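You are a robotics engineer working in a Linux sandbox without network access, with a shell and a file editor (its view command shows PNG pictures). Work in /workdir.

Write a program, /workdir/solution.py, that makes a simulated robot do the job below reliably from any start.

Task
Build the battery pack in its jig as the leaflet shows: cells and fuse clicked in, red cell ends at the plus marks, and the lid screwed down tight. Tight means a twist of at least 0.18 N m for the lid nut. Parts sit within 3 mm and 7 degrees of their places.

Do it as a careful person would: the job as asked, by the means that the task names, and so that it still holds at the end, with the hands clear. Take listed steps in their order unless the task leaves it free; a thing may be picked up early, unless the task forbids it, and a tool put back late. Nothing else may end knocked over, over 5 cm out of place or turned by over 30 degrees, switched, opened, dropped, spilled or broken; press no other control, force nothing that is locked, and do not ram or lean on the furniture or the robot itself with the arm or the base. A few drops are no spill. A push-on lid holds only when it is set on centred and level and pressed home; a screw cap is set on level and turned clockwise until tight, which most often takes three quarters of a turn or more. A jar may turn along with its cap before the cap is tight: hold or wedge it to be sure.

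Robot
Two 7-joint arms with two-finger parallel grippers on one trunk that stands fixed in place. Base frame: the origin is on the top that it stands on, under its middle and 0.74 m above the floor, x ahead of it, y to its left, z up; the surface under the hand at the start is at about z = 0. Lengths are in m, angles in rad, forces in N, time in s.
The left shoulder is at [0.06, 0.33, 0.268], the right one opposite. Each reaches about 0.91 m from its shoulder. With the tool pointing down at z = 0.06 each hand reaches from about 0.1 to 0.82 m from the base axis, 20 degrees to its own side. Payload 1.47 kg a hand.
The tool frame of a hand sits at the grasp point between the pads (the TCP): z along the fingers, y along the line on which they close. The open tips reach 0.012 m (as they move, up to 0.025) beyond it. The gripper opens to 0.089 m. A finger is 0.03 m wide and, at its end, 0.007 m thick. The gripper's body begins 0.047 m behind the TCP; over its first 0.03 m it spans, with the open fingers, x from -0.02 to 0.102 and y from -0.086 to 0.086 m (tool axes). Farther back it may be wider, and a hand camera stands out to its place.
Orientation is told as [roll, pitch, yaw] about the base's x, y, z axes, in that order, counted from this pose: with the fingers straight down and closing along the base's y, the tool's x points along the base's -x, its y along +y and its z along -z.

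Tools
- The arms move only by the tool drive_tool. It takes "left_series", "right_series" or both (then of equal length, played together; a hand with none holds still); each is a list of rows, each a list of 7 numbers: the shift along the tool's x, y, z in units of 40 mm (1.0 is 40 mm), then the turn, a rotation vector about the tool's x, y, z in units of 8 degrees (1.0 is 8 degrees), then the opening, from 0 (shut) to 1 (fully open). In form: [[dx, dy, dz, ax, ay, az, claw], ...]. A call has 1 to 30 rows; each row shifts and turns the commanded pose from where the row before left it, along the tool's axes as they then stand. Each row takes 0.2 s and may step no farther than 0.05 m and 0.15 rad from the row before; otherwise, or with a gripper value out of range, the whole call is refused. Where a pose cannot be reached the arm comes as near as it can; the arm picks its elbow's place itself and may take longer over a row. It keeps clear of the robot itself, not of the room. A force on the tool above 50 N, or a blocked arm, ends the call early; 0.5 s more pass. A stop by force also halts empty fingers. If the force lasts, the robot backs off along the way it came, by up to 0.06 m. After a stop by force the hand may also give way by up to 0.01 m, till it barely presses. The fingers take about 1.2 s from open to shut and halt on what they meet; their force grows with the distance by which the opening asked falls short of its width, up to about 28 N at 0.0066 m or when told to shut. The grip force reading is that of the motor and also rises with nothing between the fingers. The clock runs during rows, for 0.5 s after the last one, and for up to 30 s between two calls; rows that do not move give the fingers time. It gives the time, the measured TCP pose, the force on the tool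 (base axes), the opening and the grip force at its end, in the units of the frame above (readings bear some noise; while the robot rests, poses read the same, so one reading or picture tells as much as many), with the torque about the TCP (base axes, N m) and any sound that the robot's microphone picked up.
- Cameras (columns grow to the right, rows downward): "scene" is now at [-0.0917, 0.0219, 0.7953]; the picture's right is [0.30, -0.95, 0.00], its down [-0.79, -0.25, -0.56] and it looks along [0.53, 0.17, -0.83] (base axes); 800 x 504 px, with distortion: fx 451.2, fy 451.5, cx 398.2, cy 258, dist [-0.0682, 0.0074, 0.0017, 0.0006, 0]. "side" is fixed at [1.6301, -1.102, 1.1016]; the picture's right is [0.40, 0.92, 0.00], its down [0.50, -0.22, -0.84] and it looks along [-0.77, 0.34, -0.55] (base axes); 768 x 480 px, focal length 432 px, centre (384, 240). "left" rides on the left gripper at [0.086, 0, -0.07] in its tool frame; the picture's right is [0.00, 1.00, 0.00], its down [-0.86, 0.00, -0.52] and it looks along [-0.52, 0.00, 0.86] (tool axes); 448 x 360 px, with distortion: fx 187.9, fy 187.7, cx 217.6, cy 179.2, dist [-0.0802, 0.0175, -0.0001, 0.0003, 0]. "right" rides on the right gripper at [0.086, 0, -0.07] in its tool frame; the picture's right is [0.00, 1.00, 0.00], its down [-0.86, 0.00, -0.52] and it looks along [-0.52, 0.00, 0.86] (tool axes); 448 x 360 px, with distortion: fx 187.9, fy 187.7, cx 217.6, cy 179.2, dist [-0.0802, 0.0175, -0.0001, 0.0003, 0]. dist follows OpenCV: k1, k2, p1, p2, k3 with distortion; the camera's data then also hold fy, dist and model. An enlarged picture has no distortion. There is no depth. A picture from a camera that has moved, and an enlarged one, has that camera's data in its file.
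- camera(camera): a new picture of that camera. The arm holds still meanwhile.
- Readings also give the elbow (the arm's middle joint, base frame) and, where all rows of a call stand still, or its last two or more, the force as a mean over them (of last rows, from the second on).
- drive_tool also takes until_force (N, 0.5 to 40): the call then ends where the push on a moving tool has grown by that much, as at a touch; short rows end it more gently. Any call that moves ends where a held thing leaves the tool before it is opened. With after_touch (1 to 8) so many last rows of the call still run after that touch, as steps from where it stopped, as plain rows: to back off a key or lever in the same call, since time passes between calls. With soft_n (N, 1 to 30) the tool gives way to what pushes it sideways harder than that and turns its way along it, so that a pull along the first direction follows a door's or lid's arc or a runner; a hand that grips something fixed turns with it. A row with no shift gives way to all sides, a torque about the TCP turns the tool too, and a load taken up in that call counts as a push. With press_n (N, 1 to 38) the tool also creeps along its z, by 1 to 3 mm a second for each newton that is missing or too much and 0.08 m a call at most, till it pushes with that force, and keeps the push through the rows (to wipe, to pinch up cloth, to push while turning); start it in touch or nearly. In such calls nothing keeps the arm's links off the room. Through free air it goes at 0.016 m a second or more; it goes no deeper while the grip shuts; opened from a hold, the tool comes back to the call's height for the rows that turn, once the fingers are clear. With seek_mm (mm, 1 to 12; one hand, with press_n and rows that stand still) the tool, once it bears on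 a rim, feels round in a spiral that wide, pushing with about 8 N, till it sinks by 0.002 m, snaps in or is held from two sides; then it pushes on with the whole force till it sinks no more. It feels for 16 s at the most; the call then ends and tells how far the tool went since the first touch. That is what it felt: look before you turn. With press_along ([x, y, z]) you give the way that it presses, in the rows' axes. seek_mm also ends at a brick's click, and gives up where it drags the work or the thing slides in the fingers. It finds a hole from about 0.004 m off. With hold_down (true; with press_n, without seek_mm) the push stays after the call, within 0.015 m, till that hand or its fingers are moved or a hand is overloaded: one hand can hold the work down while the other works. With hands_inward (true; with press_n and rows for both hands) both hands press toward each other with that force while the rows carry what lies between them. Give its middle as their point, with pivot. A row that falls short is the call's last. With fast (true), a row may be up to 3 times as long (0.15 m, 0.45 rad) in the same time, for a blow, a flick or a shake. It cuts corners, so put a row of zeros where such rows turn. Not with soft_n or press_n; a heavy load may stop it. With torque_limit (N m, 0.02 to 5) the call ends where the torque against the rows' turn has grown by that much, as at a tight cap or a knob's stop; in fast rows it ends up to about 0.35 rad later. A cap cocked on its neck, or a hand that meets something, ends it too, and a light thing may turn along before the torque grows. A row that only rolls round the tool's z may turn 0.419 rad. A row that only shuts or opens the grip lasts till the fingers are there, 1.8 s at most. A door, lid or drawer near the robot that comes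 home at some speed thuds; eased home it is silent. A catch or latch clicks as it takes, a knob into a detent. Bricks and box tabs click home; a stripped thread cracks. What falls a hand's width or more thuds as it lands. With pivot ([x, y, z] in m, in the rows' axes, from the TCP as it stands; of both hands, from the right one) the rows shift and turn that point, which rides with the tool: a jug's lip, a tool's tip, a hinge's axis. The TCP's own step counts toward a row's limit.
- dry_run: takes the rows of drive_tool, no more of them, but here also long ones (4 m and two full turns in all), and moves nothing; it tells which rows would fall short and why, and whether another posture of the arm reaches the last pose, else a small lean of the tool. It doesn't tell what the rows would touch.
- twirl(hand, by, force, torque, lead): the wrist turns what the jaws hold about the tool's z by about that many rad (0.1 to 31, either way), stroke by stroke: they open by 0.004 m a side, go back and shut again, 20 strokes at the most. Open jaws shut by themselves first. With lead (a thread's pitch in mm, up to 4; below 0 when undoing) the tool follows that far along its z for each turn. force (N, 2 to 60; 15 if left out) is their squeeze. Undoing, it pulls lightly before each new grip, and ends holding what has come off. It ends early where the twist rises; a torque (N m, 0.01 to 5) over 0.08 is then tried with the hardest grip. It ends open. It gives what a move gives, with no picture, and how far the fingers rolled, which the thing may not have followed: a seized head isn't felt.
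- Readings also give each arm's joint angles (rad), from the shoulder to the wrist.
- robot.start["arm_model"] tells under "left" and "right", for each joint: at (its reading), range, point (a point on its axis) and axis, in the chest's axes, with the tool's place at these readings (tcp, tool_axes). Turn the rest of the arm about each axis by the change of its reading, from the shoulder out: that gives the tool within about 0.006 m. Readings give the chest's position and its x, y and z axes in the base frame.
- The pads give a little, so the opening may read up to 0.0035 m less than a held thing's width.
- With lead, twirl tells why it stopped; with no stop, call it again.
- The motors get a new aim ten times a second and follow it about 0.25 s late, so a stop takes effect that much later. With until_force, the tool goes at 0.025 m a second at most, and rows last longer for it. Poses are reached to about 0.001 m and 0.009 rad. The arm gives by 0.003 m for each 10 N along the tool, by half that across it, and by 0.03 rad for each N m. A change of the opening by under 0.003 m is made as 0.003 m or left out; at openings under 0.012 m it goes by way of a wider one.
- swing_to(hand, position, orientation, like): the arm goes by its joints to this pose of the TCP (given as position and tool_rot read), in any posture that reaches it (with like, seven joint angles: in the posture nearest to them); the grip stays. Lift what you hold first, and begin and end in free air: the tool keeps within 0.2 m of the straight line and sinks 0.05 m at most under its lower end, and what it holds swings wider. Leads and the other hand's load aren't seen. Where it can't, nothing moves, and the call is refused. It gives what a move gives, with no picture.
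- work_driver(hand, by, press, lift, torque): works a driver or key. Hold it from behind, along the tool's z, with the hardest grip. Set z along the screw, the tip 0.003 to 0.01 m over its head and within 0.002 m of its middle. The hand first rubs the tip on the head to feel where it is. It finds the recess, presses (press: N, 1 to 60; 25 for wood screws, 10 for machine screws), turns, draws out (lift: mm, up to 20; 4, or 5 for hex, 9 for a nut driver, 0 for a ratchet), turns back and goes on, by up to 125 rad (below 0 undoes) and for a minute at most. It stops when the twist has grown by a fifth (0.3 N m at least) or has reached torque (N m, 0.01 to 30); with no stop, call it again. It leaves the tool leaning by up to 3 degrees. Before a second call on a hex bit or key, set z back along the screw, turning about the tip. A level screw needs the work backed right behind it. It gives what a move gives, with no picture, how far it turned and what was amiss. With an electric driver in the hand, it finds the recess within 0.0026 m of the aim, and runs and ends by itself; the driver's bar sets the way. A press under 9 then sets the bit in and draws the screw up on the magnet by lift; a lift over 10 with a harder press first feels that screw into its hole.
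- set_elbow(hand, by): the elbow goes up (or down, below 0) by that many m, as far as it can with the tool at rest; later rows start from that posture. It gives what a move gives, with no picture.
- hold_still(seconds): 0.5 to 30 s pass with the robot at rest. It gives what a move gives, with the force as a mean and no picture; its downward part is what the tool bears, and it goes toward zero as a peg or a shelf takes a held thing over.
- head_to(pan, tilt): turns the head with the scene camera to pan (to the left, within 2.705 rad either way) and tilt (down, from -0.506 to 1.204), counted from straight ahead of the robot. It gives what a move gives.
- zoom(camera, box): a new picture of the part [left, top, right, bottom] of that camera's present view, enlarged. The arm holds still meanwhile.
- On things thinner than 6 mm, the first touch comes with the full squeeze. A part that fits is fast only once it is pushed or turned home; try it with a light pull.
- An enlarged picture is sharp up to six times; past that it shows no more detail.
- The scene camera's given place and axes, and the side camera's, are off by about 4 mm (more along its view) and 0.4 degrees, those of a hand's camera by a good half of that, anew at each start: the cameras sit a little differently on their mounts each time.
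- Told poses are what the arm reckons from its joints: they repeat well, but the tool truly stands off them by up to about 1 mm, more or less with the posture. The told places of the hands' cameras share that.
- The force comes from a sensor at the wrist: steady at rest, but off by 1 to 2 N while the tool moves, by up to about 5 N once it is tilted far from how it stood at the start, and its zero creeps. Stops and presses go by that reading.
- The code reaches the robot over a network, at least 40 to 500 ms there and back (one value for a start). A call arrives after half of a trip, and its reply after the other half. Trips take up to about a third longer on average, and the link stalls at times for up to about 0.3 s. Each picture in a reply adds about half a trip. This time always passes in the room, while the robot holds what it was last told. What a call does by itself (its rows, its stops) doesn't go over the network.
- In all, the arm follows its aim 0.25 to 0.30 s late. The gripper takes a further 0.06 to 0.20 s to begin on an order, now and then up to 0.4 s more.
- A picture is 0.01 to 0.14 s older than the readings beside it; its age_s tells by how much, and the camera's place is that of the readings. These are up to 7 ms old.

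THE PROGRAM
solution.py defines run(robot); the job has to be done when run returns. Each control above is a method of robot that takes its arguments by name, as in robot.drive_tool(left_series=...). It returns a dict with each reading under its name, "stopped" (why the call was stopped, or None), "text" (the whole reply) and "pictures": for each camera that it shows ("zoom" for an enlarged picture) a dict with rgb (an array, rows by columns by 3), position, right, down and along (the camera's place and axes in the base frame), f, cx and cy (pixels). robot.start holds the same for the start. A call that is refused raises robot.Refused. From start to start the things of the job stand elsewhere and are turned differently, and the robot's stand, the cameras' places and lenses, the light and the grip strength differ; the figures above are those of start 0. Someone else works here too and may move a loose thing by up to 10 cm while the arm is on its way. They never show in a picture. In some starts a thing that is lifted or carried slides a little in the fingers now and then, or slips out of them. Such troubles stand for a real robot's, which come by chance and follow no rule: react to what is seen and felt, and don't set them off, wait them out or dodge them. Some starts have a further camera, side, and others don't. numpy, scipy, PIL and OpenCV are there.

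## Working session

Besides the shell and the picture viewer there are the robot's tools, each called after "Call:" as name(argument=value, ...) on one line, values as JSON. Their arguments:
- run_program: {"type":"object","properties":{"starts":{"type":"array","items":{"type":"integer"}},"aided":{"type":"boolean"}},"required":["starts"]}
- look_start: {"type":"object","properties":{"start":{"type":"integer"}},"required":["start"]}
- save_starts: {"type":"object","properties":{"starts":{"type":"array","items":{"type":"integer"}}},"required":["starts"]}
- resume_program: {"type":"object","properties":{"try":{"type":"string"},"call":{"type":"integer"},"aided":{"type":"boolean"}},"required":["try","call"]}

Start 0 reads:
clock: 0.0
left_position: [0.4115, 0.4913, 0.3142]
left_tool_rot: [0.0, 0.0, 0.0]
left_force: [0.0, 0.0, 0.0]
left_torque: [0.0, 0.0, 0.0]
left_width: 0.0889
left_grasp_force: 0.0
left_joint angles: [-1.075, -0.375, 0.539, 2.108, 0.194, 1.363, 2.532]
left_elbow: [0.0529, 0.2601, 0.5571]
right_position: [0.5299, 0.0077, 0.2905]
right_tool_rot: [0.0, 0.0, 0.0]
right_force: [0.0, 0.0, 0.0]
right_torque: [0.0, 0.0, 0.0]
right_width: 0.0889
right_grasp_force: 0.0
right_joint angles: [0.365, 0.374, 0.333, 1.396, -0.122, 1.391, -2.443]
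right_elbow: [0.197, -0.2589, 0.523]
chest position: [0.0, -0.0001, 0.2681]
chest axes: [[1.0, 0.0, 0.0], [0.0, 1.0, 0.0], [0.0, 0.0, 1.0]]
head pan, tilt: [0.309, 0.977]
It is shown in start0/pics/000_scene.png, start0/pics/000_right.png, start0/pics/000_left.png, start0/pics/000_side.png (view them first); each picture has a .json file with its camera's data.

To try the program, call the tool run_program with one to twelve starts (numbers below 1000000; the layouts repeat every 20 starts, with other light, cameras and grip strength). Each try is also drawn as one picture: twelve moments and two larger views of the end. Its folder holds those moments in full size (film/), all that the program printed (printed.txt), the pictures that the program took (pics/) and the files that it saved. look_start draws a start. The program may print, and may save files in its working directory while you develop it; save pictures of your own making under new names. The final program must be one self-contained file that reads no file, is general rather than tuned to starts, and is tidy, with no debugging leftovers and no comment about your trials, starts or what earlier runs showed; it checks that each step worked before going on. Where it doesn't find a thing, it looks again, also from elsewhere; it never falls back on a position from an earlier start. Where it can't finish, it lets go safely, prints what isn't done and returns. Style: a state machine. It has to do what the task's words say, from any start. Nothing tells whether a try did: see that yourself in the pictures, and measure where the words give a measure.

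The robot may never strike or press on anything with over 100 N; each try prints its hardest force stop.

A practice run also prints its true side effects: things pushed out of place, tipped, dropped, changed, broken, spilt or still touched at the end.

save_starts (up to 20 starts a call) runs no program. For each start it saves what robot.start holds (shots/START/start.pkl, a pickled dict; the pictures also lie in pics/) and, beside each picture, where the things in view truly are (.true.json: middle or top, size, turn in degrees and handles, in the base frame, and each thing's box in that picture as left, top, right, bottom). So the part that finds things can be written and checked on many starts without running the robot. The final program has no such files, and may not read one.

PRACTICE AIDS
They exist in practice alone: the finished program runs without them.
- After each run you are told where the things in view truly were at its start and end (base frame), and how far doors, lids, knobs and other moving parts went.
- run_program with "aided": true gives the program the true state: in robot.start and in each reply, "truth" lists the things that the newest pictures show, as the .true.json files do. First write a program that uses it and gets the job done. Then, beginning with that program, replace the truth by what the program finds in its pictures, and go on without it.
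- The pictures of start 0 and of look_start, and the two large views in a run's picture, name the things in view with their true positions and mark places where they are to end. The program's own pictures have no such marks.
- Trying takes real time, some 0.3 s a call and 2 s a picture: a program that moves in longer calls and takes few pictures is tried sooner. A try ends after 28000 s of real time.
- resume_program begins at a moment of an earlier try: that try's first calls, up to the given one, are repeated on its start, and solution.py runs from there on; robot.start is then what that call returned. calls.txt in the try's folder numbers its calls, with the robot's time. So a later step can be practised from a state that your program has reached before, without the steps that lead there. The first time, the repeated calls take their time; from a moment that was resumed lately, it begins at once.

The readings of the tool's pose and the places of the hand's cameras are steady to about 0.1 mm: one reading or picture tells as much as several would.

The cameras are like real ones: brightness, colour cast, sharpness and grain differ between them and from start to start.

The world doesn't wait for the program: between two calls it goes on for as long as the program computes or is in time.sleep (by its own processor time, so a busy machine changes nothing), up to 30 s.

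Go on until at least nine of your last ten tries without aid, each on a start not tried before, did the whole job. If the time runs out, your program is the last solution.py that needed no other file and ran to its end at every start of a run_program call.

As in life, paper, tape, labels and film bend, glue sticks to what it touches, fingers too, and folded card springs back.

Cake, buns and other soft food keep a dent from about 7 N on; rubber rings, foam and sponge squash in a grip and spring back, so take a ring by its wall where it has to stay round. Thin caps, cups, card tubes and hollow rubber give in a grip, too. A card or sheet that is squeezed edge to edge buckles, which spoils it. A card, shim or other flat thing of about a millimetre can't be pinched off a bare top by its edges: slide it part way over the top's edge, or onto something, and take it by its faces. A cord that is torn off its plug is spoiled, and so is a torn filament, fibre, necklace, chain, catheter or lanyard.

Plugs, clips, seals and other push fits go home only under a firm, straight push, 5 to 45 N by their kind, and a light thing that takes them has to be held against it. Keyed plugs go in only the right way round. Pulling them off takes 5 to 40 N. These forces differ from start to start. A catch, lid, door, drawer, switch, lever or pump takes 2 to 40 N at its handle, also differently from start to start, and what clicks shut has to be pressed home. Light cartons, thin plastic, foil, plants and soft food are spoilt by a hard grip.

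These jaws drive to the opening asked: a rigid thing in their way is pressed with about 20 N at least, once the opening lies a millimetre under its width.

```bash
cd /workdir; ls -laR . | head -50; cat start0/pics/*.json; nproc; free -g; python3 -V; pip list 2>/dev/null
```

```text
.:
total 16
drwxr-xr-x  4 agent agent 4096 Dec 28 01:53 .
drwxr-xr-x 22 root  root  4096 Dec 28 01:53 ..
drwxr-xr-x  2 agent agent 4096 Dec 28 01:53 pics
drwxr-xr-x  3 agent agent 4096 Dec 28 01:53 start0

./pics:
total 8
drwxr-xr-x 2 agent agent 4096 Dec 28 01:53 .
drwxr-xr-x 4 agent agent 4096 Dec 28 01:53 ..

./start0:
total 12
drwxr-xr-x 3 agent agent 4096 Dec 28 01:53 .
drwxr-xr-x 4 agent agent 4096 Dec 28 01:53 ..
drwxr-xr-x 2 agent agent 4096 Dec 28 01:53 pics

./start0/pics:
total 1844
drwxr-xr-x 2 agent agent   4096 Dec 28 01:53 .
drwxr-xr-x 3 agent agent   4096 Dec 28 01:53 ..
-rw-r--r-- 1 agent agent    273 Jan  1  1970 000_left.json
-rw-r--r-- 1 agent agent 264861 Jan  1  1970 000_left.png
-rw-r--r-- 1 agent agent    275 Jan  1  1970 000_right.json
-rw-r--r-- 1 agent agent 278779 Jan  1  1970 000_right.png
-rw-r--r-- 1 agent agent    273 Jan  1  1970 000_scene.json
-rw-r--r-- 1 agent agent 658870 Jan  1  1970 000_scene.png
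-rw-r--r-- 1 agent agent    194 Jan  1  1970 000_side.json
-rw-r--r-- 1 agent agent 654253 Jan  1  1970 000_side.png
{"position": [0.3259, 0.4919, 0.3851], "right": [-0.0002, 1.0, -0.0014], "down": [0.8554, 0.0009, 0.518], "along": [0.518, -0.0011, -0.8554], "f": 187.9, "cx": 217.6, "cy": 179.2, "fy": 187.7, "dist": [-0.0802, 0.0175, -0.0001, 0.0003, 0], "model": "radial", "age_s": 0.03}{"position": [0.4438, 0.0072, 0.3606], "right": [-0.0007, 1.0, -0.0016], "down": [0.8555, 0.0015, 0.5179], "along": [0.5179, -0.001, -0.8555], "f": 187.9, "cx": 217.6, "cy": 179.2, "fy": 187.7, "dist": [-0.0802, 0.0175, -0.0001, 0.0003, 0], "model": "radial", "age_s": 0.037}{"position": [-0.0917, 0.0219, 0.7953], "right": [0.3044, -0.9526, 0.0], "down": [-0.79, -0.2524, -0.5587], "along": [0.5322, 0.17, -0.8294], "f": 451.2, "cx": 398.2, "cy": 258.0, "fy": 451.5, "dist": [-0.0682, 0.0074, 0.0017, 0.0006, 0], "model": "radial", "age_s": 0.016}{"position": [1.6301, -1.102, 1.1016], "right": [0.4007, 0.9162, 0.0], "down": [0.5029, -0.22, -0.8359], "along": [-0.7658, 0.335, -0.5489], "f": 431.5, "cx": 384.0, "cy": 240.0, "age_s": 0.116}2
               total        used        free      shared  buff/cache   available
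Mem:               3           0           3           0           0           3
Swap:              0           0           0
Python 3.13.15
```

View /workdir/start0/pics/000_scene.png

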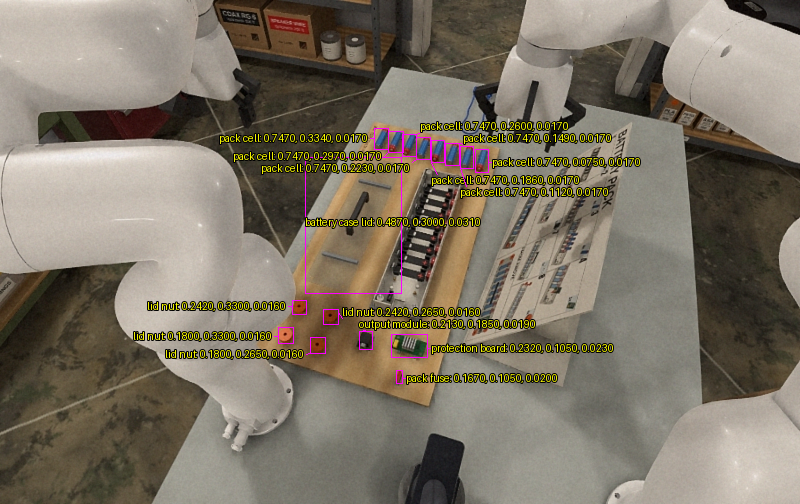

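View /workdir/start0/pics/000_right.png

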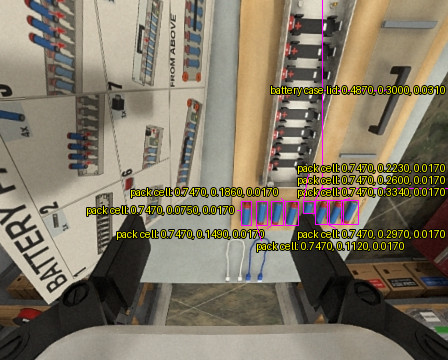

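View /workdir/start0/pics/000_left.png

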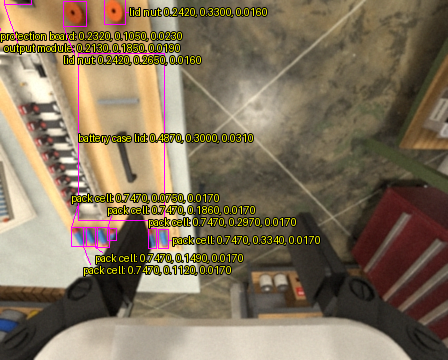

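View /workdir/start0/pics/000_side.png

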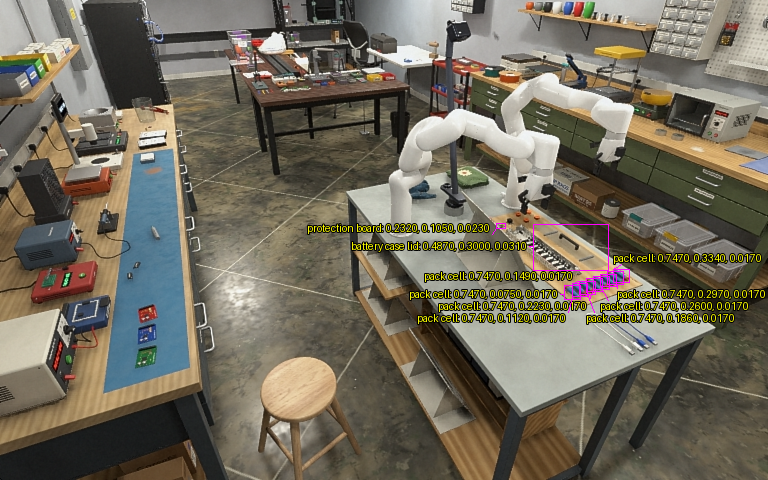

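Call:
save_starts(starts=[0,1,2,3,4,5,6,7,8,9,10,11,12,13,14,15,16,17,18,19])

```text
shots/0: start.pkl, pics/000_scene.true.json, pics/000_right.true.json, pics/000_left.true.json, pics/000_side.true.json
shots/1: start.pkl, pics/000_scene.true.json, pics/000_right.true.json, pics/000_left.true.json, pics/000_side.true.json
shots/2: start.pkl, pics/000_scene.true.json, pics/000_right.true.json, pics/000_left.true.json, pics/000_side.true.json
shots/3: start.pkl, pics/000_scene.true.json, pics/000_right.true.json, pics/000_left.true.json, pics/000_side.true.json
shots/4: start.pkl, pics/000_scene.true.json, pics/000_right.true.json, pics/000_left.true.json, pics/000_side.true.json
shots/5: start.pkl, pics/000_scene.true.json, pics/000_right.true.json, pics/000_left.true.json, pics/000_side.true.json
shots/6: start.pkl, pics/000_scene.true.json, pics/000_right.true.json, pics/000_left.true.json, pics/000_side.true.json
shots/7: start.pkl, pics/000_scene.true.json, pics/000_right.true.json, pics/000_left.true.json, pics/000_side.true.json
shots/8: start.pkl, pics/000_scene.true.json, pics/000_right.true.json, pics/000_left.true.json, pics/000_side.true.json
shots/9: start.pkl, pics/000_scene.true.json, pics/000_right.true.json, pics/000_left.true.json, pics/000_side.true.json
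shots/10: start.pkl, pics/000_scene.true.json, pics/000_right.true.json, pics/000_left.true.json, pics/000_side.true.json
shots/11: start.pkl, pics/000_scene.true.json, pics/000_right.true.json, pics/000_left.true.json, pics/000_side.true.json
shots/12: start.pkl, pics/000_scene.true.json, pics/000_right.true.json, pics/000_left.true.json, pics/000_side.true.json
shots/13: start.pkl, pics/000_scene.true.json, pics/000_right.true.json, pics/000_left.true.json, pics/000_side.true.json
shots/14: start.pkl, pics/000_scene.true.json, pics/000_right.true.json, pics/000_left.true.json, pics/000_side.true.json
shots/15: start.pkl, pics/000_scene.true.json, pics/000_right.true.json, pics/000_left.true.json, pics/000_side.true.json
shots/16: start.pkl, pics/000_scene.true.json, pics/000_right.true.json, pics/000_left.true.json, pics/000_side.true.json
shots/17: start.pkl, pics/000_scene.true.json, pics/000_right.true.json, pics/000_left.true.json, pics/000_side.true.json
shots/18: start.pkl, pics/000_scene.true.json, pics/000_right.true.json, pics/000_left.true.json, pics/000_side.true.json
shots/19: start.pkl, pics/000_scene.true.json, pics/000_right.true.json, pics/000_left.true.json, pics/000_side.true.json
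```

Call:
look_start(start=1)

```text
clock: 0.0
left_position: [0.4351, 0.4491, 0.2756]
left_tool_rot: [0.0, 0.0, 0.0]
left_force: [0.0, 0.0, 0.0]
left_torque: [0.0, 0.0, 0.0]
left_width: 0.0888
left_grasp_force: 0.0
left_joint angles: [-1.154, -0.394, 0.73, 2.187, 0.271, 1.267, 2.595]
left_elbow: [0.061, 0.2459, 0.5539]
right_position: [0.3901, 0.0373, 0.3369]
right_tool_rot: [0.0, 0.0, 0.0]
right_force: [0.0, 0.0, 0.0]
right_torque: [0.0, 0.0, 0.0]
right_width: 0.0888
right_grasp_force: 0.0
right_joint angles: [0.761, 0.052, 0.08, 1.669, -0.005, 1.422, -2.299]
right_elbow: [0.106, -0.2801, 0.5581]
chest position: [0.0001, 0.0001, 0.2678]
chest axes: [[1.0, 0.0, 0.0], [0.0, 1.0, 0.0], [0.0, 0.0, 1.0]]
pictures: runs/002_start1/pics/000_scene.png, runs/002_start1/pics/000_right.png, runs/002_start1/pics/000_left.png, runs/002_start1/pics/000_side.png
```

```bash
cd /workdir; cat shots/0/pics/000_scene.true.json; echo; python3 -c "
import pickle
d=pickle.load(open('shots/0/start.pkl','rb'))
for k,v in d.items():
    if k=='pictures':
        for c,p in v.items(): print(c,{a:(b if a!='rgb' else b.shape) for a,b in p.items()})
    else: print(k,repr(v))
"; ls shots/0/pics; python3 -c "import cv2,scipy,numpy,PIL;print(cv2.__version__,scipy.__version__,numpy.__version__,PIL.__version__)"; python3 -c "import matplotlib"
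```

```text
{"time_s": 0.0, "things": [{"name": "protection board", "centre": [0.232, 0.105, 0.023], "size": [0.03, 0.06, 0.015], "yaw": 180.0, "tilt": 0, "foot_top_z": [0.015, 0.03], "box": [391, 334, 427, 357]}, {"name": "output module", "centre": [0.213, 0.185, 0.019], "size": [0.027, 0.018, 0.021], "yaw": -180.0, "tilt": 0, "foot_top_z": [0.008, 0.029], "box": [359, 331, 372, 349]}, {"name": "battery case lid", "centre": [0.487, 0.3, 0.031], "size": [0.372, 0.092, 0.03], "yaw": -180.0, "tilt": 0, "foot_top_z": [0.016, 0.046], "box": [305, 157, 401, 293]}, {"name": "pack cell", "centre": [0.747, 0.334, 0.017], "size": [0.018, 0.065, 0.018], "yaw": -90.0, "tilt": 3, "foot_top_z": [0.008, 0.027], "box": [374, 128, 388, 149]}, {"name": "pack cell", "centre": [0.747, 0.297, 0.017], "size": [0.018, 0.065, 0.018], "yaw": 90.0, "tilt": 3, "foot_top_z": [0.008, 0.027], "box": [388, 131, 403, 152]}, {"name": "pack cell", "centre": [0.747, 0.26, 0.017], "size": [0.018, 0.065, 0.018], "yaw": 90.0, "tilt": 3, "foot_top_z": [0.008, 0.027], "box": [402, 134, 416, 156]}, {"name": "pack cell", "centre": [0.747, 0.223, 0.017], "size": [0.018, 0.065, 0.018], "yaw": -90.0, "tilt": 3, "foot_top_z": [0.008, 0.027], "box": [416, 137, 430, 159]}, {"name": "pack cell", "centre": [0.747, 0.186, 0.017], "size": [0.018, 0.065, 0.018], "yaw": 90.0, "tilt": 3, "foot_top_z": [0.008, 0.027], "box": [431, 140, 444, 162]}, {"name": "pack cell", "centre": [0.747, 0.149, 0.017], "size": [0.018, 0.065, 0.018], "yaw": -90.0, "tilt": 3, "foot_top_z": [0.008, 0.027], "box": [445, 143, 459, 165]}, {"name": "pack cell", "centre": [0.747, 0.112, 0.017], "size": [0.018, 0.065, 0.018], "yaw": -90.0, "tilt": 3, "foot_top_z": [0.008, 0.027], "box": [460, 146, 473, 168]}, {"name": "pack cell", "centre": [0.747, 0.075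, 0.017], "size": [0.018, 0.065, 0.018], "yaw": 90.0, "tilt": 3, "foot_top_z": [0.008, 0.027], "box": [475, 149, 488, 172]}, {"name": "pack fuse", "centre": [0.167, 0.105, 0.02], "size": [0.019, 0.005, 0.02], "yaw": -180.0, "tilt": 0, "foot_top_z": [0.01, 0.03], "box": [396, 370, 402, 383]}, {"name": "lid nut", "centre": [0.242, 0.33, 0.016], "size": [0.026, 0.026, 0.015], "yaw": -180.0, "tilt": 0, "foot_top_z": [0.008, 0.023], "box": [292, 300, 306, 314]}, {"name": "lid nut", "centre": [0.18, 0.33, 0.016], "size": [0.026, 0.026, 0.015], "yaw": -180.0, "tilt": 0, "foot_top_z": [0.008, 0.023], "box": [278, 327, 293, 343]}, {"name": "lid nut", "centre": [0.242, 0.265, 0.016], "size": [0.026, 0.026, 0.015], "yaw": -180.0, "tilt": 0, "foot_top_z": [0.008, 0.023], "box": [323, 309, 338, 324]}, {"name": "lid nut", "centre": [0.18, 0.265, 0.016], "size": [0.026, 0.026, 0.015], "yaw": -180.0, "tilt": 0, "foot_top_z": [0.008, 0.023], "box": [310, 337, 325, 353]}]}
stopped None
text 'clock: 0.0\nleft_position: [0.4115, 0.4913, 0.3142]\nleft_tool_rot: [0.0, 0.0, 0.0]\nleft_force: [0.0, 0.0, 0.0]\nleft_torque: [0.0, 0.0, 0.0]\nleft_width: 0.0889\nleft_grasp_force: 0.0\nleft_joint angles: [-1.075, -0.375, 0.539, 2.108, 0.194, 1.363, 2.532]\nleft_elbow: [0.0529, 0.2601, 0.5571]\nright_position: [0.5299, 0.0077, 0.2905]\nright_tool_rot: [0.0, 0.0, 0.0]\nright_force: [0.0, 0.0, 0.0]\nright_torque: [0.0, 0.0, 0.0]\nright_width: 0.0889\nright_grasp_force: 0.0\nright_joint angles: [0.365, 0.374, 0.333, 1.396, -0.122, 1.391, -2.443]\nright_elbow: [0.197, -0.2589, 0.523]\nchest position: [0.0, -0.0001, 0.2681]\nchest axes: [[1.0, 0.0, 0.0], [0.0, 1.0, 0.0], [0.0, 0.0, 1.0]]\nhead pan, tilt: [0.309, 0.977]'
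clock 0.0
left_position [0.4115, 0.4913, 0.3142]
left_tool_rot [0.0, 0.0, 0.0]
left_force [0.0, 0.0, 0.0]
left_torque [0.0, 0.0, 0.0]
left_width 0.0889
left_grasp_force 0.0
left_joint angles [-1.075, -0.375, 0.539, 2.108, 0.194, 1.363, 2.532]
left_elbow [0.0529, 0.2601, 0.5571]
right_position [0.5299, 0.0077, 0.2905]
right_tool_rot [0.0, 0.0, 0.0]
right_force [0.0, 0.0, 0.0]
right_torque [0.0, 0.0, 0.0]
right_width 0.0889
right_grasp_force 0.0
right_joint angles [0.365, 0.374, 0.333, 1.396, -0.122, 1.391, -2.443]
right_elbow [0.197, -0.2589, 0.523]
chest position [0.0, -0.0001, 0.2681]
chest axes [[1.0, 0.0, 0.0], [0.0, 1.0, 0.0], [0.0, 0.0, 1.0]]
head pan, tilt [0.309, 0.977]
scene {'position': array([-0.0917,  0.0219,  0.7953]), 'right': array([ 0.3044, -0.9526,  0.    ]), 'down': array([-0.79  , -0.2524, -0.5587]), 'along': array([ 0.5322,  0.17  , -0.8294]), 'f': 451.2, 'cx': 398.2, 'cy': 258.0, 'fy': 451.5, 'dist': array([-0.0682,  0.0074,  0.0017,  0.0006,  0.    ]), 'model': 'radial', 'age_s': 0.016, 'rgb': (504, 800, 3)}
right {'position': array([0.4438, 0.0072, 0.3606]), 'right': array([-7.0e-04,  1.0e+00, -1.6e-03]), 'down': array([0.8555, 0.0015, 0.5179]), 'along': array([ 0.5179, -0.001 , -0.8555]), 'f': 187.9, 'cx': 217.6, 'cy': 179.2, 'fy': 187.7, 'dist': array([-0.0802,  0.0175, -0.0001,  0.0003,  0.    ]), 'model': 'radial', 'age_s': 0.037, 'rgb': (360, 448, 3)}
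left {'position': array([0.3259, 0.4919, 0.3851]), 'right': array([-2.0e-04,  1.0e+00, -1.4e-03]), 'down': array([0.8554, 0.0009, 0.518 ]), 'along': array([ 0.518 , -0.0011, -0.8554]), 'f': 187.9, 'cx': 217.6, 'cy': 179.2, 'fy': 187.7, 'dist': array([-0.0802,  0.0175, -0.0001,  0.0003,  0.    ]), 'model': 'radial', 'age_s': 0.03, 'rgb': (360, 448, 3)}
side {'position': array([ 1.6301, -1.102 ,  1.1016]), 'right': array([0.4007, 0.9162, 0.    ]), 'down': array([ 0.5029, -0.22  , -0.8359]), 'along': array([-0.7658,  0.335 , -0.5489]), 'f': 431.5, 'cx': 384.0, 'cy': 240.0, 'age_s': 0.116, 'rgb': (480, 768, 3)}
arm_model {'left': {'at': [-1.076, -0.37559, 0.53896, 2.10801, 0.19373, 1.3631, 2.53282], 'range': [[-3.05433, 3.05433], [-2.02458, 2.05949], [-3.05433, 3.05433], [-0.05236, 3.15905], [-3.05433, 3.05433], [-1.65806, 3.10669], [-3.05433, 3.05433]], 'point': [[0.06, 0.33, 0.0], [0.06, 0.33, 0.0], [0.009, 0.2354, 0.2726], [0.0526, 0.2595, 0.2891], [0.3489, 0.4478, 0.2931], [0.3489, 0.4478, 0.2931], [0.4113, 0.4913, 0.1962]], 'axis': [[0.0, 0.0, -1.0], [-0.88, 0.4749, 0.0], [0.1742, 0.3228, -0.9303], [-0.5285, 0.8278, 0.1883], [-0.8029, -0.5595, 0.2057], [-0.5717, 0.8205, -0.0001], [-0.0005, -0.0002, 1.0]], 'slides': [False, False, False, False, False, False, False], 'tcp': [0.4114, 0.4913, 0.0464], 'tool_axes': [[-1.0, 0.0002, -0.0005], [0.0002, 1.0, 0.0002], [0.0005, 0.0002, -1.0]]}, 'right': {'at': [0.36512, 0.37315, 0.33266, 1.39679, -0.1213, 1.39155, -2.44364], 'range': [[-3.05433, 3.05433], [-2.02458, 2.05949], [-3.05433, 3.05433], [-0.05236, 3.15905], [-3.05433, 3.05433], [-1.65806, 3.10669], [-3.05433, 3.05433]], 'point': [[0.06, -0.33, 0.0], [0.06, -0.33, 0.0], [0.1598, -0.2918, 0.2729], [0.1968, -0.2593, 0.2548], [0.4715, -0.0411, 0.2694], [0.4715, -0.0411, 0.2694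], [0.5298, 0.0078, 0.1724]], 'axis': [[0.0, 0.0, 1.0], [-0.3571, 0.9341, 0.0], [0.3406, 0.1302, 0.9312], [-0.6215, 0.7743, 0.119], [0.7538, 0.6324, -0.1783], [-0.6427, 0.7661, -0.0001], [0.0001, 0.0, -1.0]], 'slides': [False, False, False, False, False, False, False], 'tcp': [0.5298, 0.0077, 0.0226], 'tool_axes': [[-1.0, -0.0001, -0.0001], [-0.0001, 1.0, 0.0], [0.0001, 0.0, -1.0]]}}
000_left.json
000_left.png
000_left.true.json
000_right.json
000_right.png
000_right.true.json
000_scene.json
000_scene.png
000_scene.true.json
000_side.json
000_side.png
000_side.true.json
4.12.0 1.16.1 2.3.5 12.3.0Traceback (most recent call last):
  File "<string>", line 1, in <module>
    import matplotlib
ModuleNotFoundError: No module named 'matplotlib'
```

```bash
cd /workdir; mkdir -p tmp; python3 -c "
import cv2,numpy as np
for k in range(0,20,4):
  pass
ims=[cv2.imread(f'shots/{i}/pics/000_scene.png') for i in range(20)]
for j in range(0,20,6):
  s=ims[j:j+6]
  while len(s)<6: s.append(np.zeros_like(ims[0]))
  cv2.imwrite(f'tmp/m{j}.png',np.vstack([np.hstack(s[r*2:r*2+2]) for r in range(3)]))
"
```

```text
(no output)
```

View /workdir/tmp/m0.png

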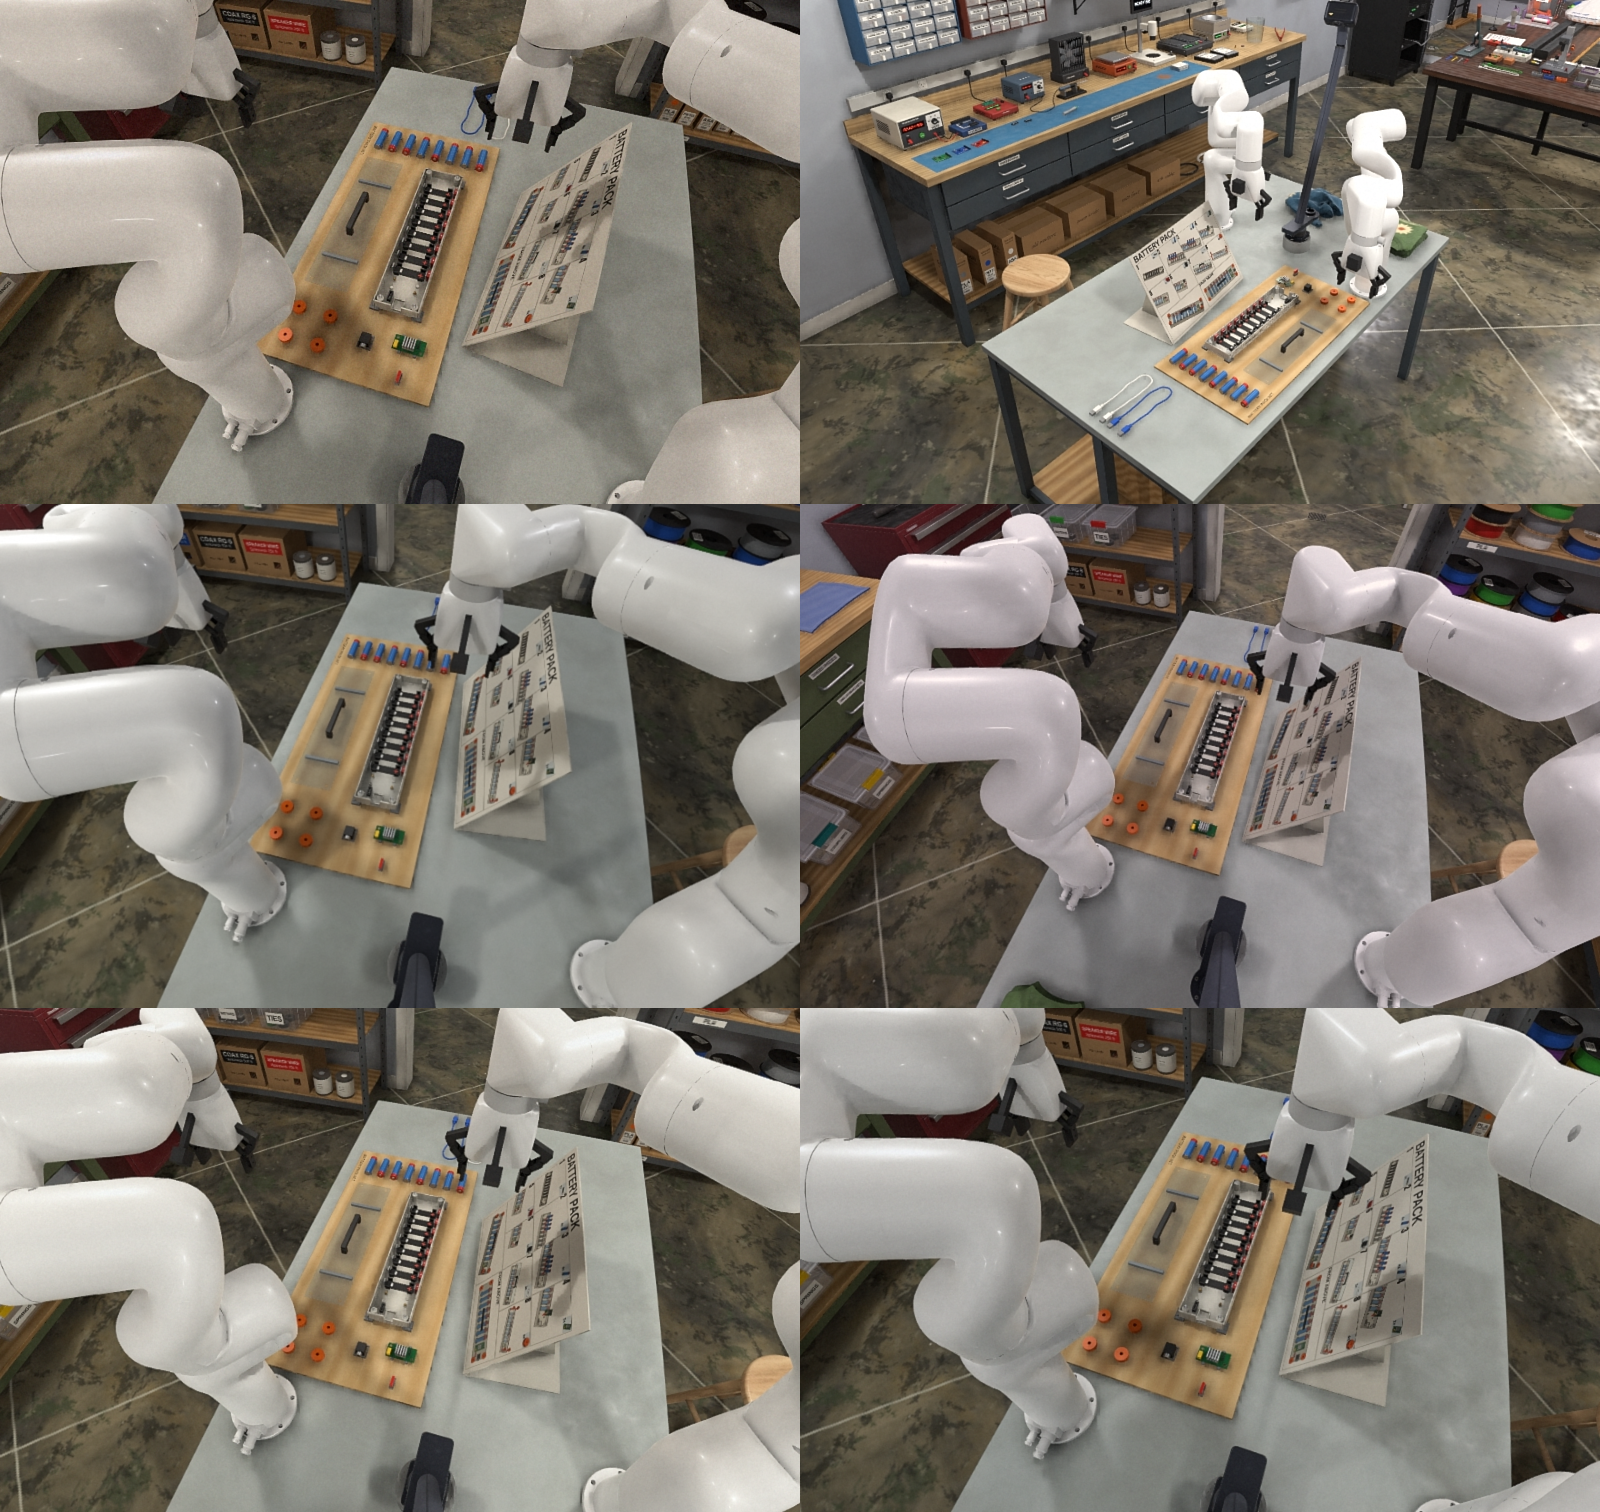

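View /workdir/tmp/m6.png

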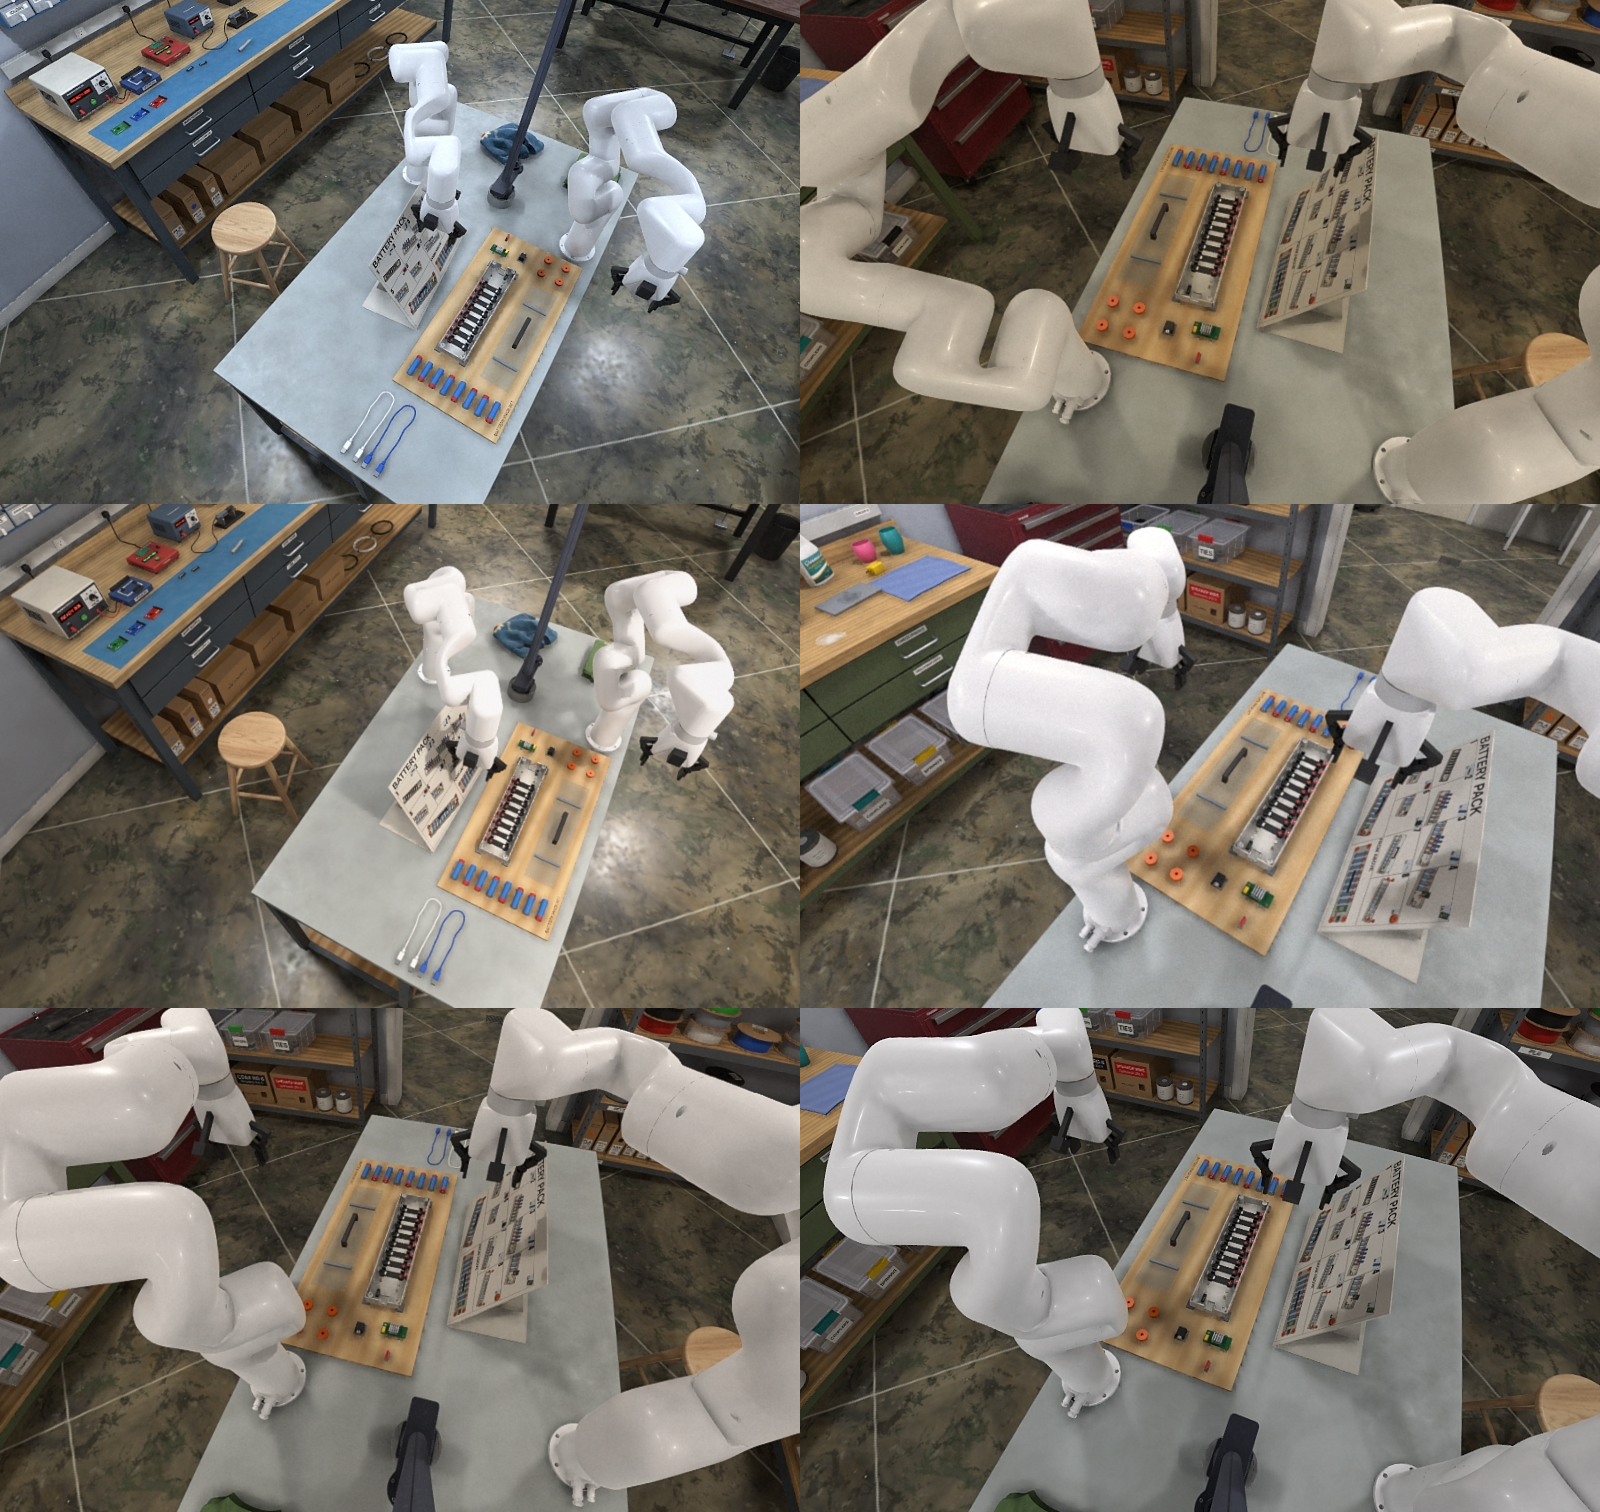

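```bash
cd /workdir; python3 -c "
import json,pickle,glob
for i in range(20):
    d=pickle.load(open(f'shots/{i}/start.pkl','rb'))
    th={}
    for f in glob.glob(f'shots/{i}/pics/*.true.json'):
        for t in json.load(open(f))['things']:
            th[(t['name'],tuple(t['centre']))]=t
    print(i,list(d['pictures']),d['left_position'],d['right_position'],d['head pan, tilt'],d['pictures']['scene']['position'])
    names={}
    for (n,c),t in th.items(): names.setdefault(n,[]).append((c,t['yaw']))
    for n,v in sorted(names.items()): print('   ',n,len(v),sorted(v)[0], sorted(v)[-1] if len(v)>1 else '', [t['size'] for (m,c),t in th.items() if m==n][0])
" | cut -c1-200 | head -80
```

```text
0 ['scene', 'right', 'left', 'side'] [0.4115, 0.4913, 0.3142] [0.5299, 0.0077, 0.2905] [0.309, 0.977] [-0.0917  0.0219  0.7953]
    battery case lid 1 ((0.487, 0.3, 0.031), -180.0)  [0.372, 0.092, 0.03]
    lid nut 4 ((0.18, 0.265, 0.016), -180.0) ((0.242, 0.33, 0.016), -180.0) [0.026, 0.026, 0.015]
    output module 1 ((0.213, 0.185, 0.019), -180.0)  [0.027, 0.018, 0.021]
    pack cell 8 ((0.747, 0.075, 0.017), 90.0) ((0.747, 0.334, 0.017), -90.0) [0.018, 0.065, 0.018]
    pack fuse 1 ((0.167, 0.105, 0.02), -180.0)  [0.019, 0.005, 0.02]
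    protection board 1 ((0.232, 0.105, 0.023), 180.0)  [0.03, 0.06, 0.015]Traceback (most recent call last):
  File "<string>", line 9, in <module>
    print(i,list(d['pictures']),d['left_position'],d['right_position'],d['head pan, tilt'],d['pictures']['scene']['position'])
                                                                       ~^^^^^^^^^^^^^^^^^^
KeyError: 'head pan, tilt'
```

```bash
cd /workdir; python3 -c "
import json,pickle,glob
for i in range(20):
    d=pickle.load(open(f'shots/{i}/start.pkl','rb'))
    th={}
    for f in glob.glob(f'shots/{i}/pics/*.true.json'):
        for t in json.load(open(f))['things']:
            th[(t['name'],tuple(t['centre']))]=t
    print(i,list(d['pictures']),d['left_position'],d['right_position'],d.get('head pan, tilt'),d['pictures']['scene']['position'], round(d['pictures']['scene']['f']), round(d['pictures']['left']['f']), d['chest position'])
    names={}
    for (n,c),t in th.items(): names.setdefault(n,[]).append((c,t['yaw']))
    print('    ',' | '.join(f'{n.split()[-1]} {len(v)} {sorted(v)[0]}' for n,v in sorted(names.items()) if n.split()[-1] in ('lid','fuse','board')))
    print('    ',[ (c[0],c[1],y) for c,y in sorted(names['pack cell'],key=lambda a:a[0][1])][:8:7], ''.join('+' if y>0 else '-' for c,y in sorted(names['pack cell'],key=lambda a:a[0][1])), [len(v) for v in names.values()])
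" | cut -c1-250
```

```text
0 ['scene', 'right', 'left', 'side'] [0.4115, 0.4913, 0.3142] [0.5299, 0.0077, 0.2905] [0.309, 0.977] [-0.0917  0.0219  0.7953] 451 188 [0.0, -0.0001, 0.2681]
     lid 1 ((0.487, 0.3, 0.031), -180.0) | fuse 1 ((0.167, 0.105, 0.02), -180.0) | board 1 ((0.232, 0.105, 0.023), 180.0)
     [(0.747, 0.075, 90.0), (0.747, 0.334, -90.0)] +--+-++- [1, 1, 1, 8, 1, 4]
1 ['scene', 'right', 'left', 'side'] [0.4351, 0.4491, 0.2756] [0.3901, 0.0373, 0.3369] None [1.7995 1.0305 1.311 ] 649 188 [0.0001, 0.0001, 0.2678]
     lid 1 ((0.487, 0.3, 0.031), -180.0) | board 1 ((0.232, 0.105, 0.023), 180.0)
     [(0.747, 0.075, 90.0), (0.747, 0.334, -90.0)] +--+-++- [1, 1, 1, 8, 4, 1]
2 ['scene', 'right', 'left', 'side'] [0.3964, 0.5036, 0.3054] [0.4619, 0.0288, 0.2906] [0.223, 0.988] [-0.0907  0.0158  0.7946] 410 188 [-0.0001, -0.0001, 0.268]
     lid 1 ((0.487, 0.3, 0.031), -180.0) | fuse 1 ((0.167, 0.105, 0.02), -180.0) | board 1 ((0.232, 0.105, 0.023), 180.0)
     [(0.747, 0.075, 90.0), (0.747, 0.334, -90.0)] +--+-++- [1, 1, 1, 8, 1, 4]
3 ['scene', 'right', 'left', 'side'] [0.4238, 0.4811, 0.2849] [0.4624, 0.0055, 0.276] [0.293, 0.981] [-0.0912  0.0208  0.7946] 356 188 [-0.0001, -0.0002, 0.2682]
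     lid 1 ((0.487, 0.3, 0.031), -180.0) | board 1 ((0.232, 0.105, 0.023), 180.0)
     [(0.747, 0.075, 90.0), (0.747, 0.334, -90.0)] +--+-++- [1, 1, 1, 8, 4, 1]
4 ['scene', 'right', 'left', 'side'] [0.4036, 0.4981, 0.2849] [0.4622, 0.0106, 0.3088] [0.274, 0.976] [-0.0908  0.0195  0.7955] 412 188 [0.0001, -0.0002, 0.268]
     lid 1 ((0.487, 0.3, 0.031), -180.0) | fuse 1 ((0.167, 0.105, 0.02), -180.0) | board 1 ((0.232, 0.105, 0.023), 180.0)
     [(0.747, 0.075, 90.0), (0.747, 0.334, -90.0)] +--+-++- [1, 1, 1, 8, 1, 4]
5 ['scene', 'right', 'left', 'side'] [0.4237, 0.4809, 0.2824] [0.3898, 0.0344, 0.304] [0.34, 0.97] [-0.0919  0.024   0.7958] 455 188 [0.0, -0.0, 0.2677]
     lid 1 ((0.487, 0.3, 0.031), -180.0) | fuse 1 ((0.167, 0.105, 0.02), -180.0) | board 1 ((0.232, 0.105, 0.023), -180.0)
     [(0.747, 0.076, 90.0), (0.747, 0.335, -90.0)] +--+-++- [1, 1, 1, 8, 1, 4]
6 ['scene', 'right', 'left', 'side'] [0.3898, 0.5069, 0.3008] [0.4615, -0.0341, 0.2638] None [1.2041 0.3084 1.3152] 459 188 [-0.0, 0.0001, 0.2678]
     lid 1 ((0.487, 0.3, 0.031), -180.0) | board 1 ((0.232, 0.105, 0.023), 180.0)
     [(0.747, 0.075, 90.0), (0.747, 0.334, -90.0)] +--+-++- [1, 1, 1, 8, 4, 1]
7 ['scene', 'right', 'left', 'side'] [0.334, 0.3201, 0.3559] [0.4617, -0.0244, 0.3306] [0.274, 0.981] [-0.0912  0.0195  0.7951] 381 188 [0.0001, 0.0001, 0.2681]
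     lid 1 ((0.487, 0.3, 0.031), -180.0) | fuse 1 ((0.167, 0.105, 0.02), -180.0) | board 1 ((0.232, 0.105, 0.023), 180.0)
     [(0.747, 0.075, 90.0), (0.747, 0.334, -90.0)] +--+-++- [1, 1, 1, 8, 1, 4]
8 ['scene', 'right', 'left', 'side'] [0.3646, 0.4576, 0.3246] [0.5507, 0.0082, 0.2466] None [1.2781 0.1719 1.3699] 484 188 [-0.0002, -0.0, 0.2681]
     lid 1 ((0.487, 0.3, 0.031), -180.0) | fuse 1 ((0.167, 0.105, 0.02), -180.0) | board 1 ((0.232, 0.105, 0.023), 180.0)
     [(0.747, 0.075, 90.0), (0.747, 0.334, -90.0)] +--+-++- [1, 1, 1, 8, 1, 4]
9 ['scene', 'right', 'left', 'side'] [0.4402, 0.4686, 0.269] [0.3901, 0.0302, 0.3085] [0.557, 0.876] [-0.0941  0.041   0.8029] 402 188 [-0.0, -0.0001, 0.2679]
     lid 1 ((0.487, 0.3, 0.031), -180.0) | fuse 1 ((0.167, 0.105, 0.02), -180.0) | board 1 ((0.232, 0.105, 0.023), 180.0)
     [(0.747, 0.075, 90.0), (0.747, 0.334, -90.0)] +--+-++- [1, 1, 1, 8, 1, 4]
10 ['scene', 'right', 'left', 'side'] [0.4154, 0.4875, 0.3123] [0.4617, -0.0301, 0.3317] [0.248, 0.983] [-0.0908  0.0175  0.7949] 352 188 [-0.0, 0.0, 0.2681]
     lid 1 ((0.487, 0.3, 0.031), -180.0) | board 1 ((0.232, 0.105, 0.023), -180.0)
     [(0.747, 0.076, 90.0), (0.747, 0.335, -90.0)] +--+-++- [1, 1, 1, 8, 4, 1]
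11 ['scene', 'right', 'left', 'side'] [0.4354, 0.4702, 0.276] [0.3899, 0.0366, 0.3499] [0.375, 0.979] [-0.0934  0.0261  0.7952] 376 188 [0.0002, -0.0001, 0.268]
     lid 1 ((0.487, 0.3, 0.031), -180.0) | fuse 1 ((0.167, 0.105, 0.02), -180.0) | board 1 ((0.232, 0.105, 0.023), -180.0)
     [(0.747, 0.076, 90.0), (0.747, 0.335, -90.0)] +--+-++- [1, 1, 1, 8, 1, 4]
12 ['scene', 'right', 'left', 'side'] [0.4377, 0.4686, 0.2748] [0.52, 0.0054, 0.2604] [0.246, 0.986] [-0.0909  0.0173  0.7948] 463 188 [-0.0001, 0.0001, 0.2681]
     lid 1 ((0.487, 0.3, 0.031), -180.0) | fuse 1 ((0.167, 0.105, 0.02), -180.0) | board 1 ((0.232, 0.105, 0.023), 180.0)
     [(0.747, 0.075, 90.0), (0.747, 0.334, -90.0)] +--+-++- [1, 1, 1, 8, 1, 4]
13 ['scene', 'right', 'left', 'side'] [0.3627, 0.3405, 0.318] [0.558, -0.0265, 0.2477] None [ 1.4778 -0.2064  1.3681] 420 188 [0.0001, -0.0, 0.2678]
     lid 1 ((0.487, 0.3, 0.031), -180.0) | fuse 1 ((0.167, 0.105, 0.02), -180.0) | board 1 ((0.232, 0.105, 0.023), 180.0)
     [(0.747, 0.075, 90.0), (0.747, 0.334, -90.0)] +--+-++- [1, 1, 1, 8, 1, 4]
14 ['scene', 'right', 'left', 'side'] [0.4414, 0.4645, 0.2602] [0.5041, 0.0417, 0.2624] [0.431, 0.986] [-0.0954  0.0298  0.7947] 428 188 [0.0001, -0.0001, 0.268]
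     lid 1 ((0.487, 0.3, 0.031), -180.0) | fuse 1 ((0.167, 0.105, 0.02), -180.0) | board 1 ((0.232, 0.105, 0.023), 180.0)
     [(0.747, 0.075, 90.0), (0.747, 0.334, -90.0)] +--+-++- [1, 1, 1, 8, 1, 4]
15 ['scene', 'right', 'left', 'side'] [0.3652, 0.3834, 0.3281] [0.463, 0.0127, 0.3262] None [1.577  0.7668 1.1173] 627 188 [0.0001, -0.0001, 0.2679]
     lid 1 ((0.487, 0.3, 0.031), -180.0) | fuse 1 ((0.167, 0.105, 0.02), -180.0) | board 1 ((0.232, 0.105, 0.023), 180.0)
     [(0.747, 0.075, 90.0), (0.747, 0.334, -90.0)] +--+-++- [1, 1, 1, 8, 1, 4]
16 ['scene', 'right', 'left', 'side'] [0.3908, 0.5084, 0.2759] [0.4606, 0.0439, 0.342] None [ 1.6538 -0.7898  1.2094] 432 188 [-0.0002, 0.0, 0.2681]
     lid 1 ((0.487, 0.3, 0.031), -180.0) | board 1 ((0.232, 0.105, 0.023), 180.0)
     [(0.747, 0.075, 90.0), (0.747, 0.334, -90.0)] +--+-++- [1, 1, 1, 8, 4, 1]
17 ['scene', 'right', 'left', 'side'] [0.4173, 0.4408, 0.2551] [0.4624, -0.0168, 0.3563] [0.41, 0.983] [-0.0945  0.0285  0.795 ] 424 188 [-0.0, 0.0001, 0.268]
     lid 1 ((0.487, 0.3, 0.031), -180.0) | fuse 1 ((0.167, 0.105, 0.02), -180.0) | board 1 ((0.232, 0.105, 0.023), 180.0)
     [(0.747, 0.075, 90.0), (0.747, 0.334, -90.0)] +--+-++- [1, 1, 1, 8, 1, 4]
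18 ['scene', 'right', 'left', 'side'] [0.3435, 0.3105, 0.3559] [0.4627, 0.003, 0.3181] [0.377, 0.976] [-0.0933  0.0264  0.7954] 440 188 [-0.0001, 0.0, 0.2679]
     lid 1 ((0.487, 0.3, 0.031), -180.0) | fuse 1 ((0.167, 0.105, 0.02), -180.0) | board 1 ((0.232, 0.105, 0.023), -180.0)
     [(0.747, 0.076, 90.0), (0.747, 0.335, -90.0)] +--+-++- [1, 1, 1, 8, 1, 4]
19 ['scene', 'right', 'left', 'side'] [0.4098, 0.4931, 0.3167] [0.4626, 0.0166, 0.3443] [0.443, 0.983] [-0.0954  0.0307  0.795 ] 438 188 [0.0001, 0.0, 0.268]
     lid 1 ((0.487, 0.3, 0.031), -180.0) | fuse 1 ((0.167, 0.105, 0.02), -180.0) | board 1 ((0.232, 0.105, 0.023), 180.0)
     [(0.747, 0.075, 90.0), (0.747, 0.334, -90.0)] +--+-++- [1, 1, 1, 8, 1, 4]
```

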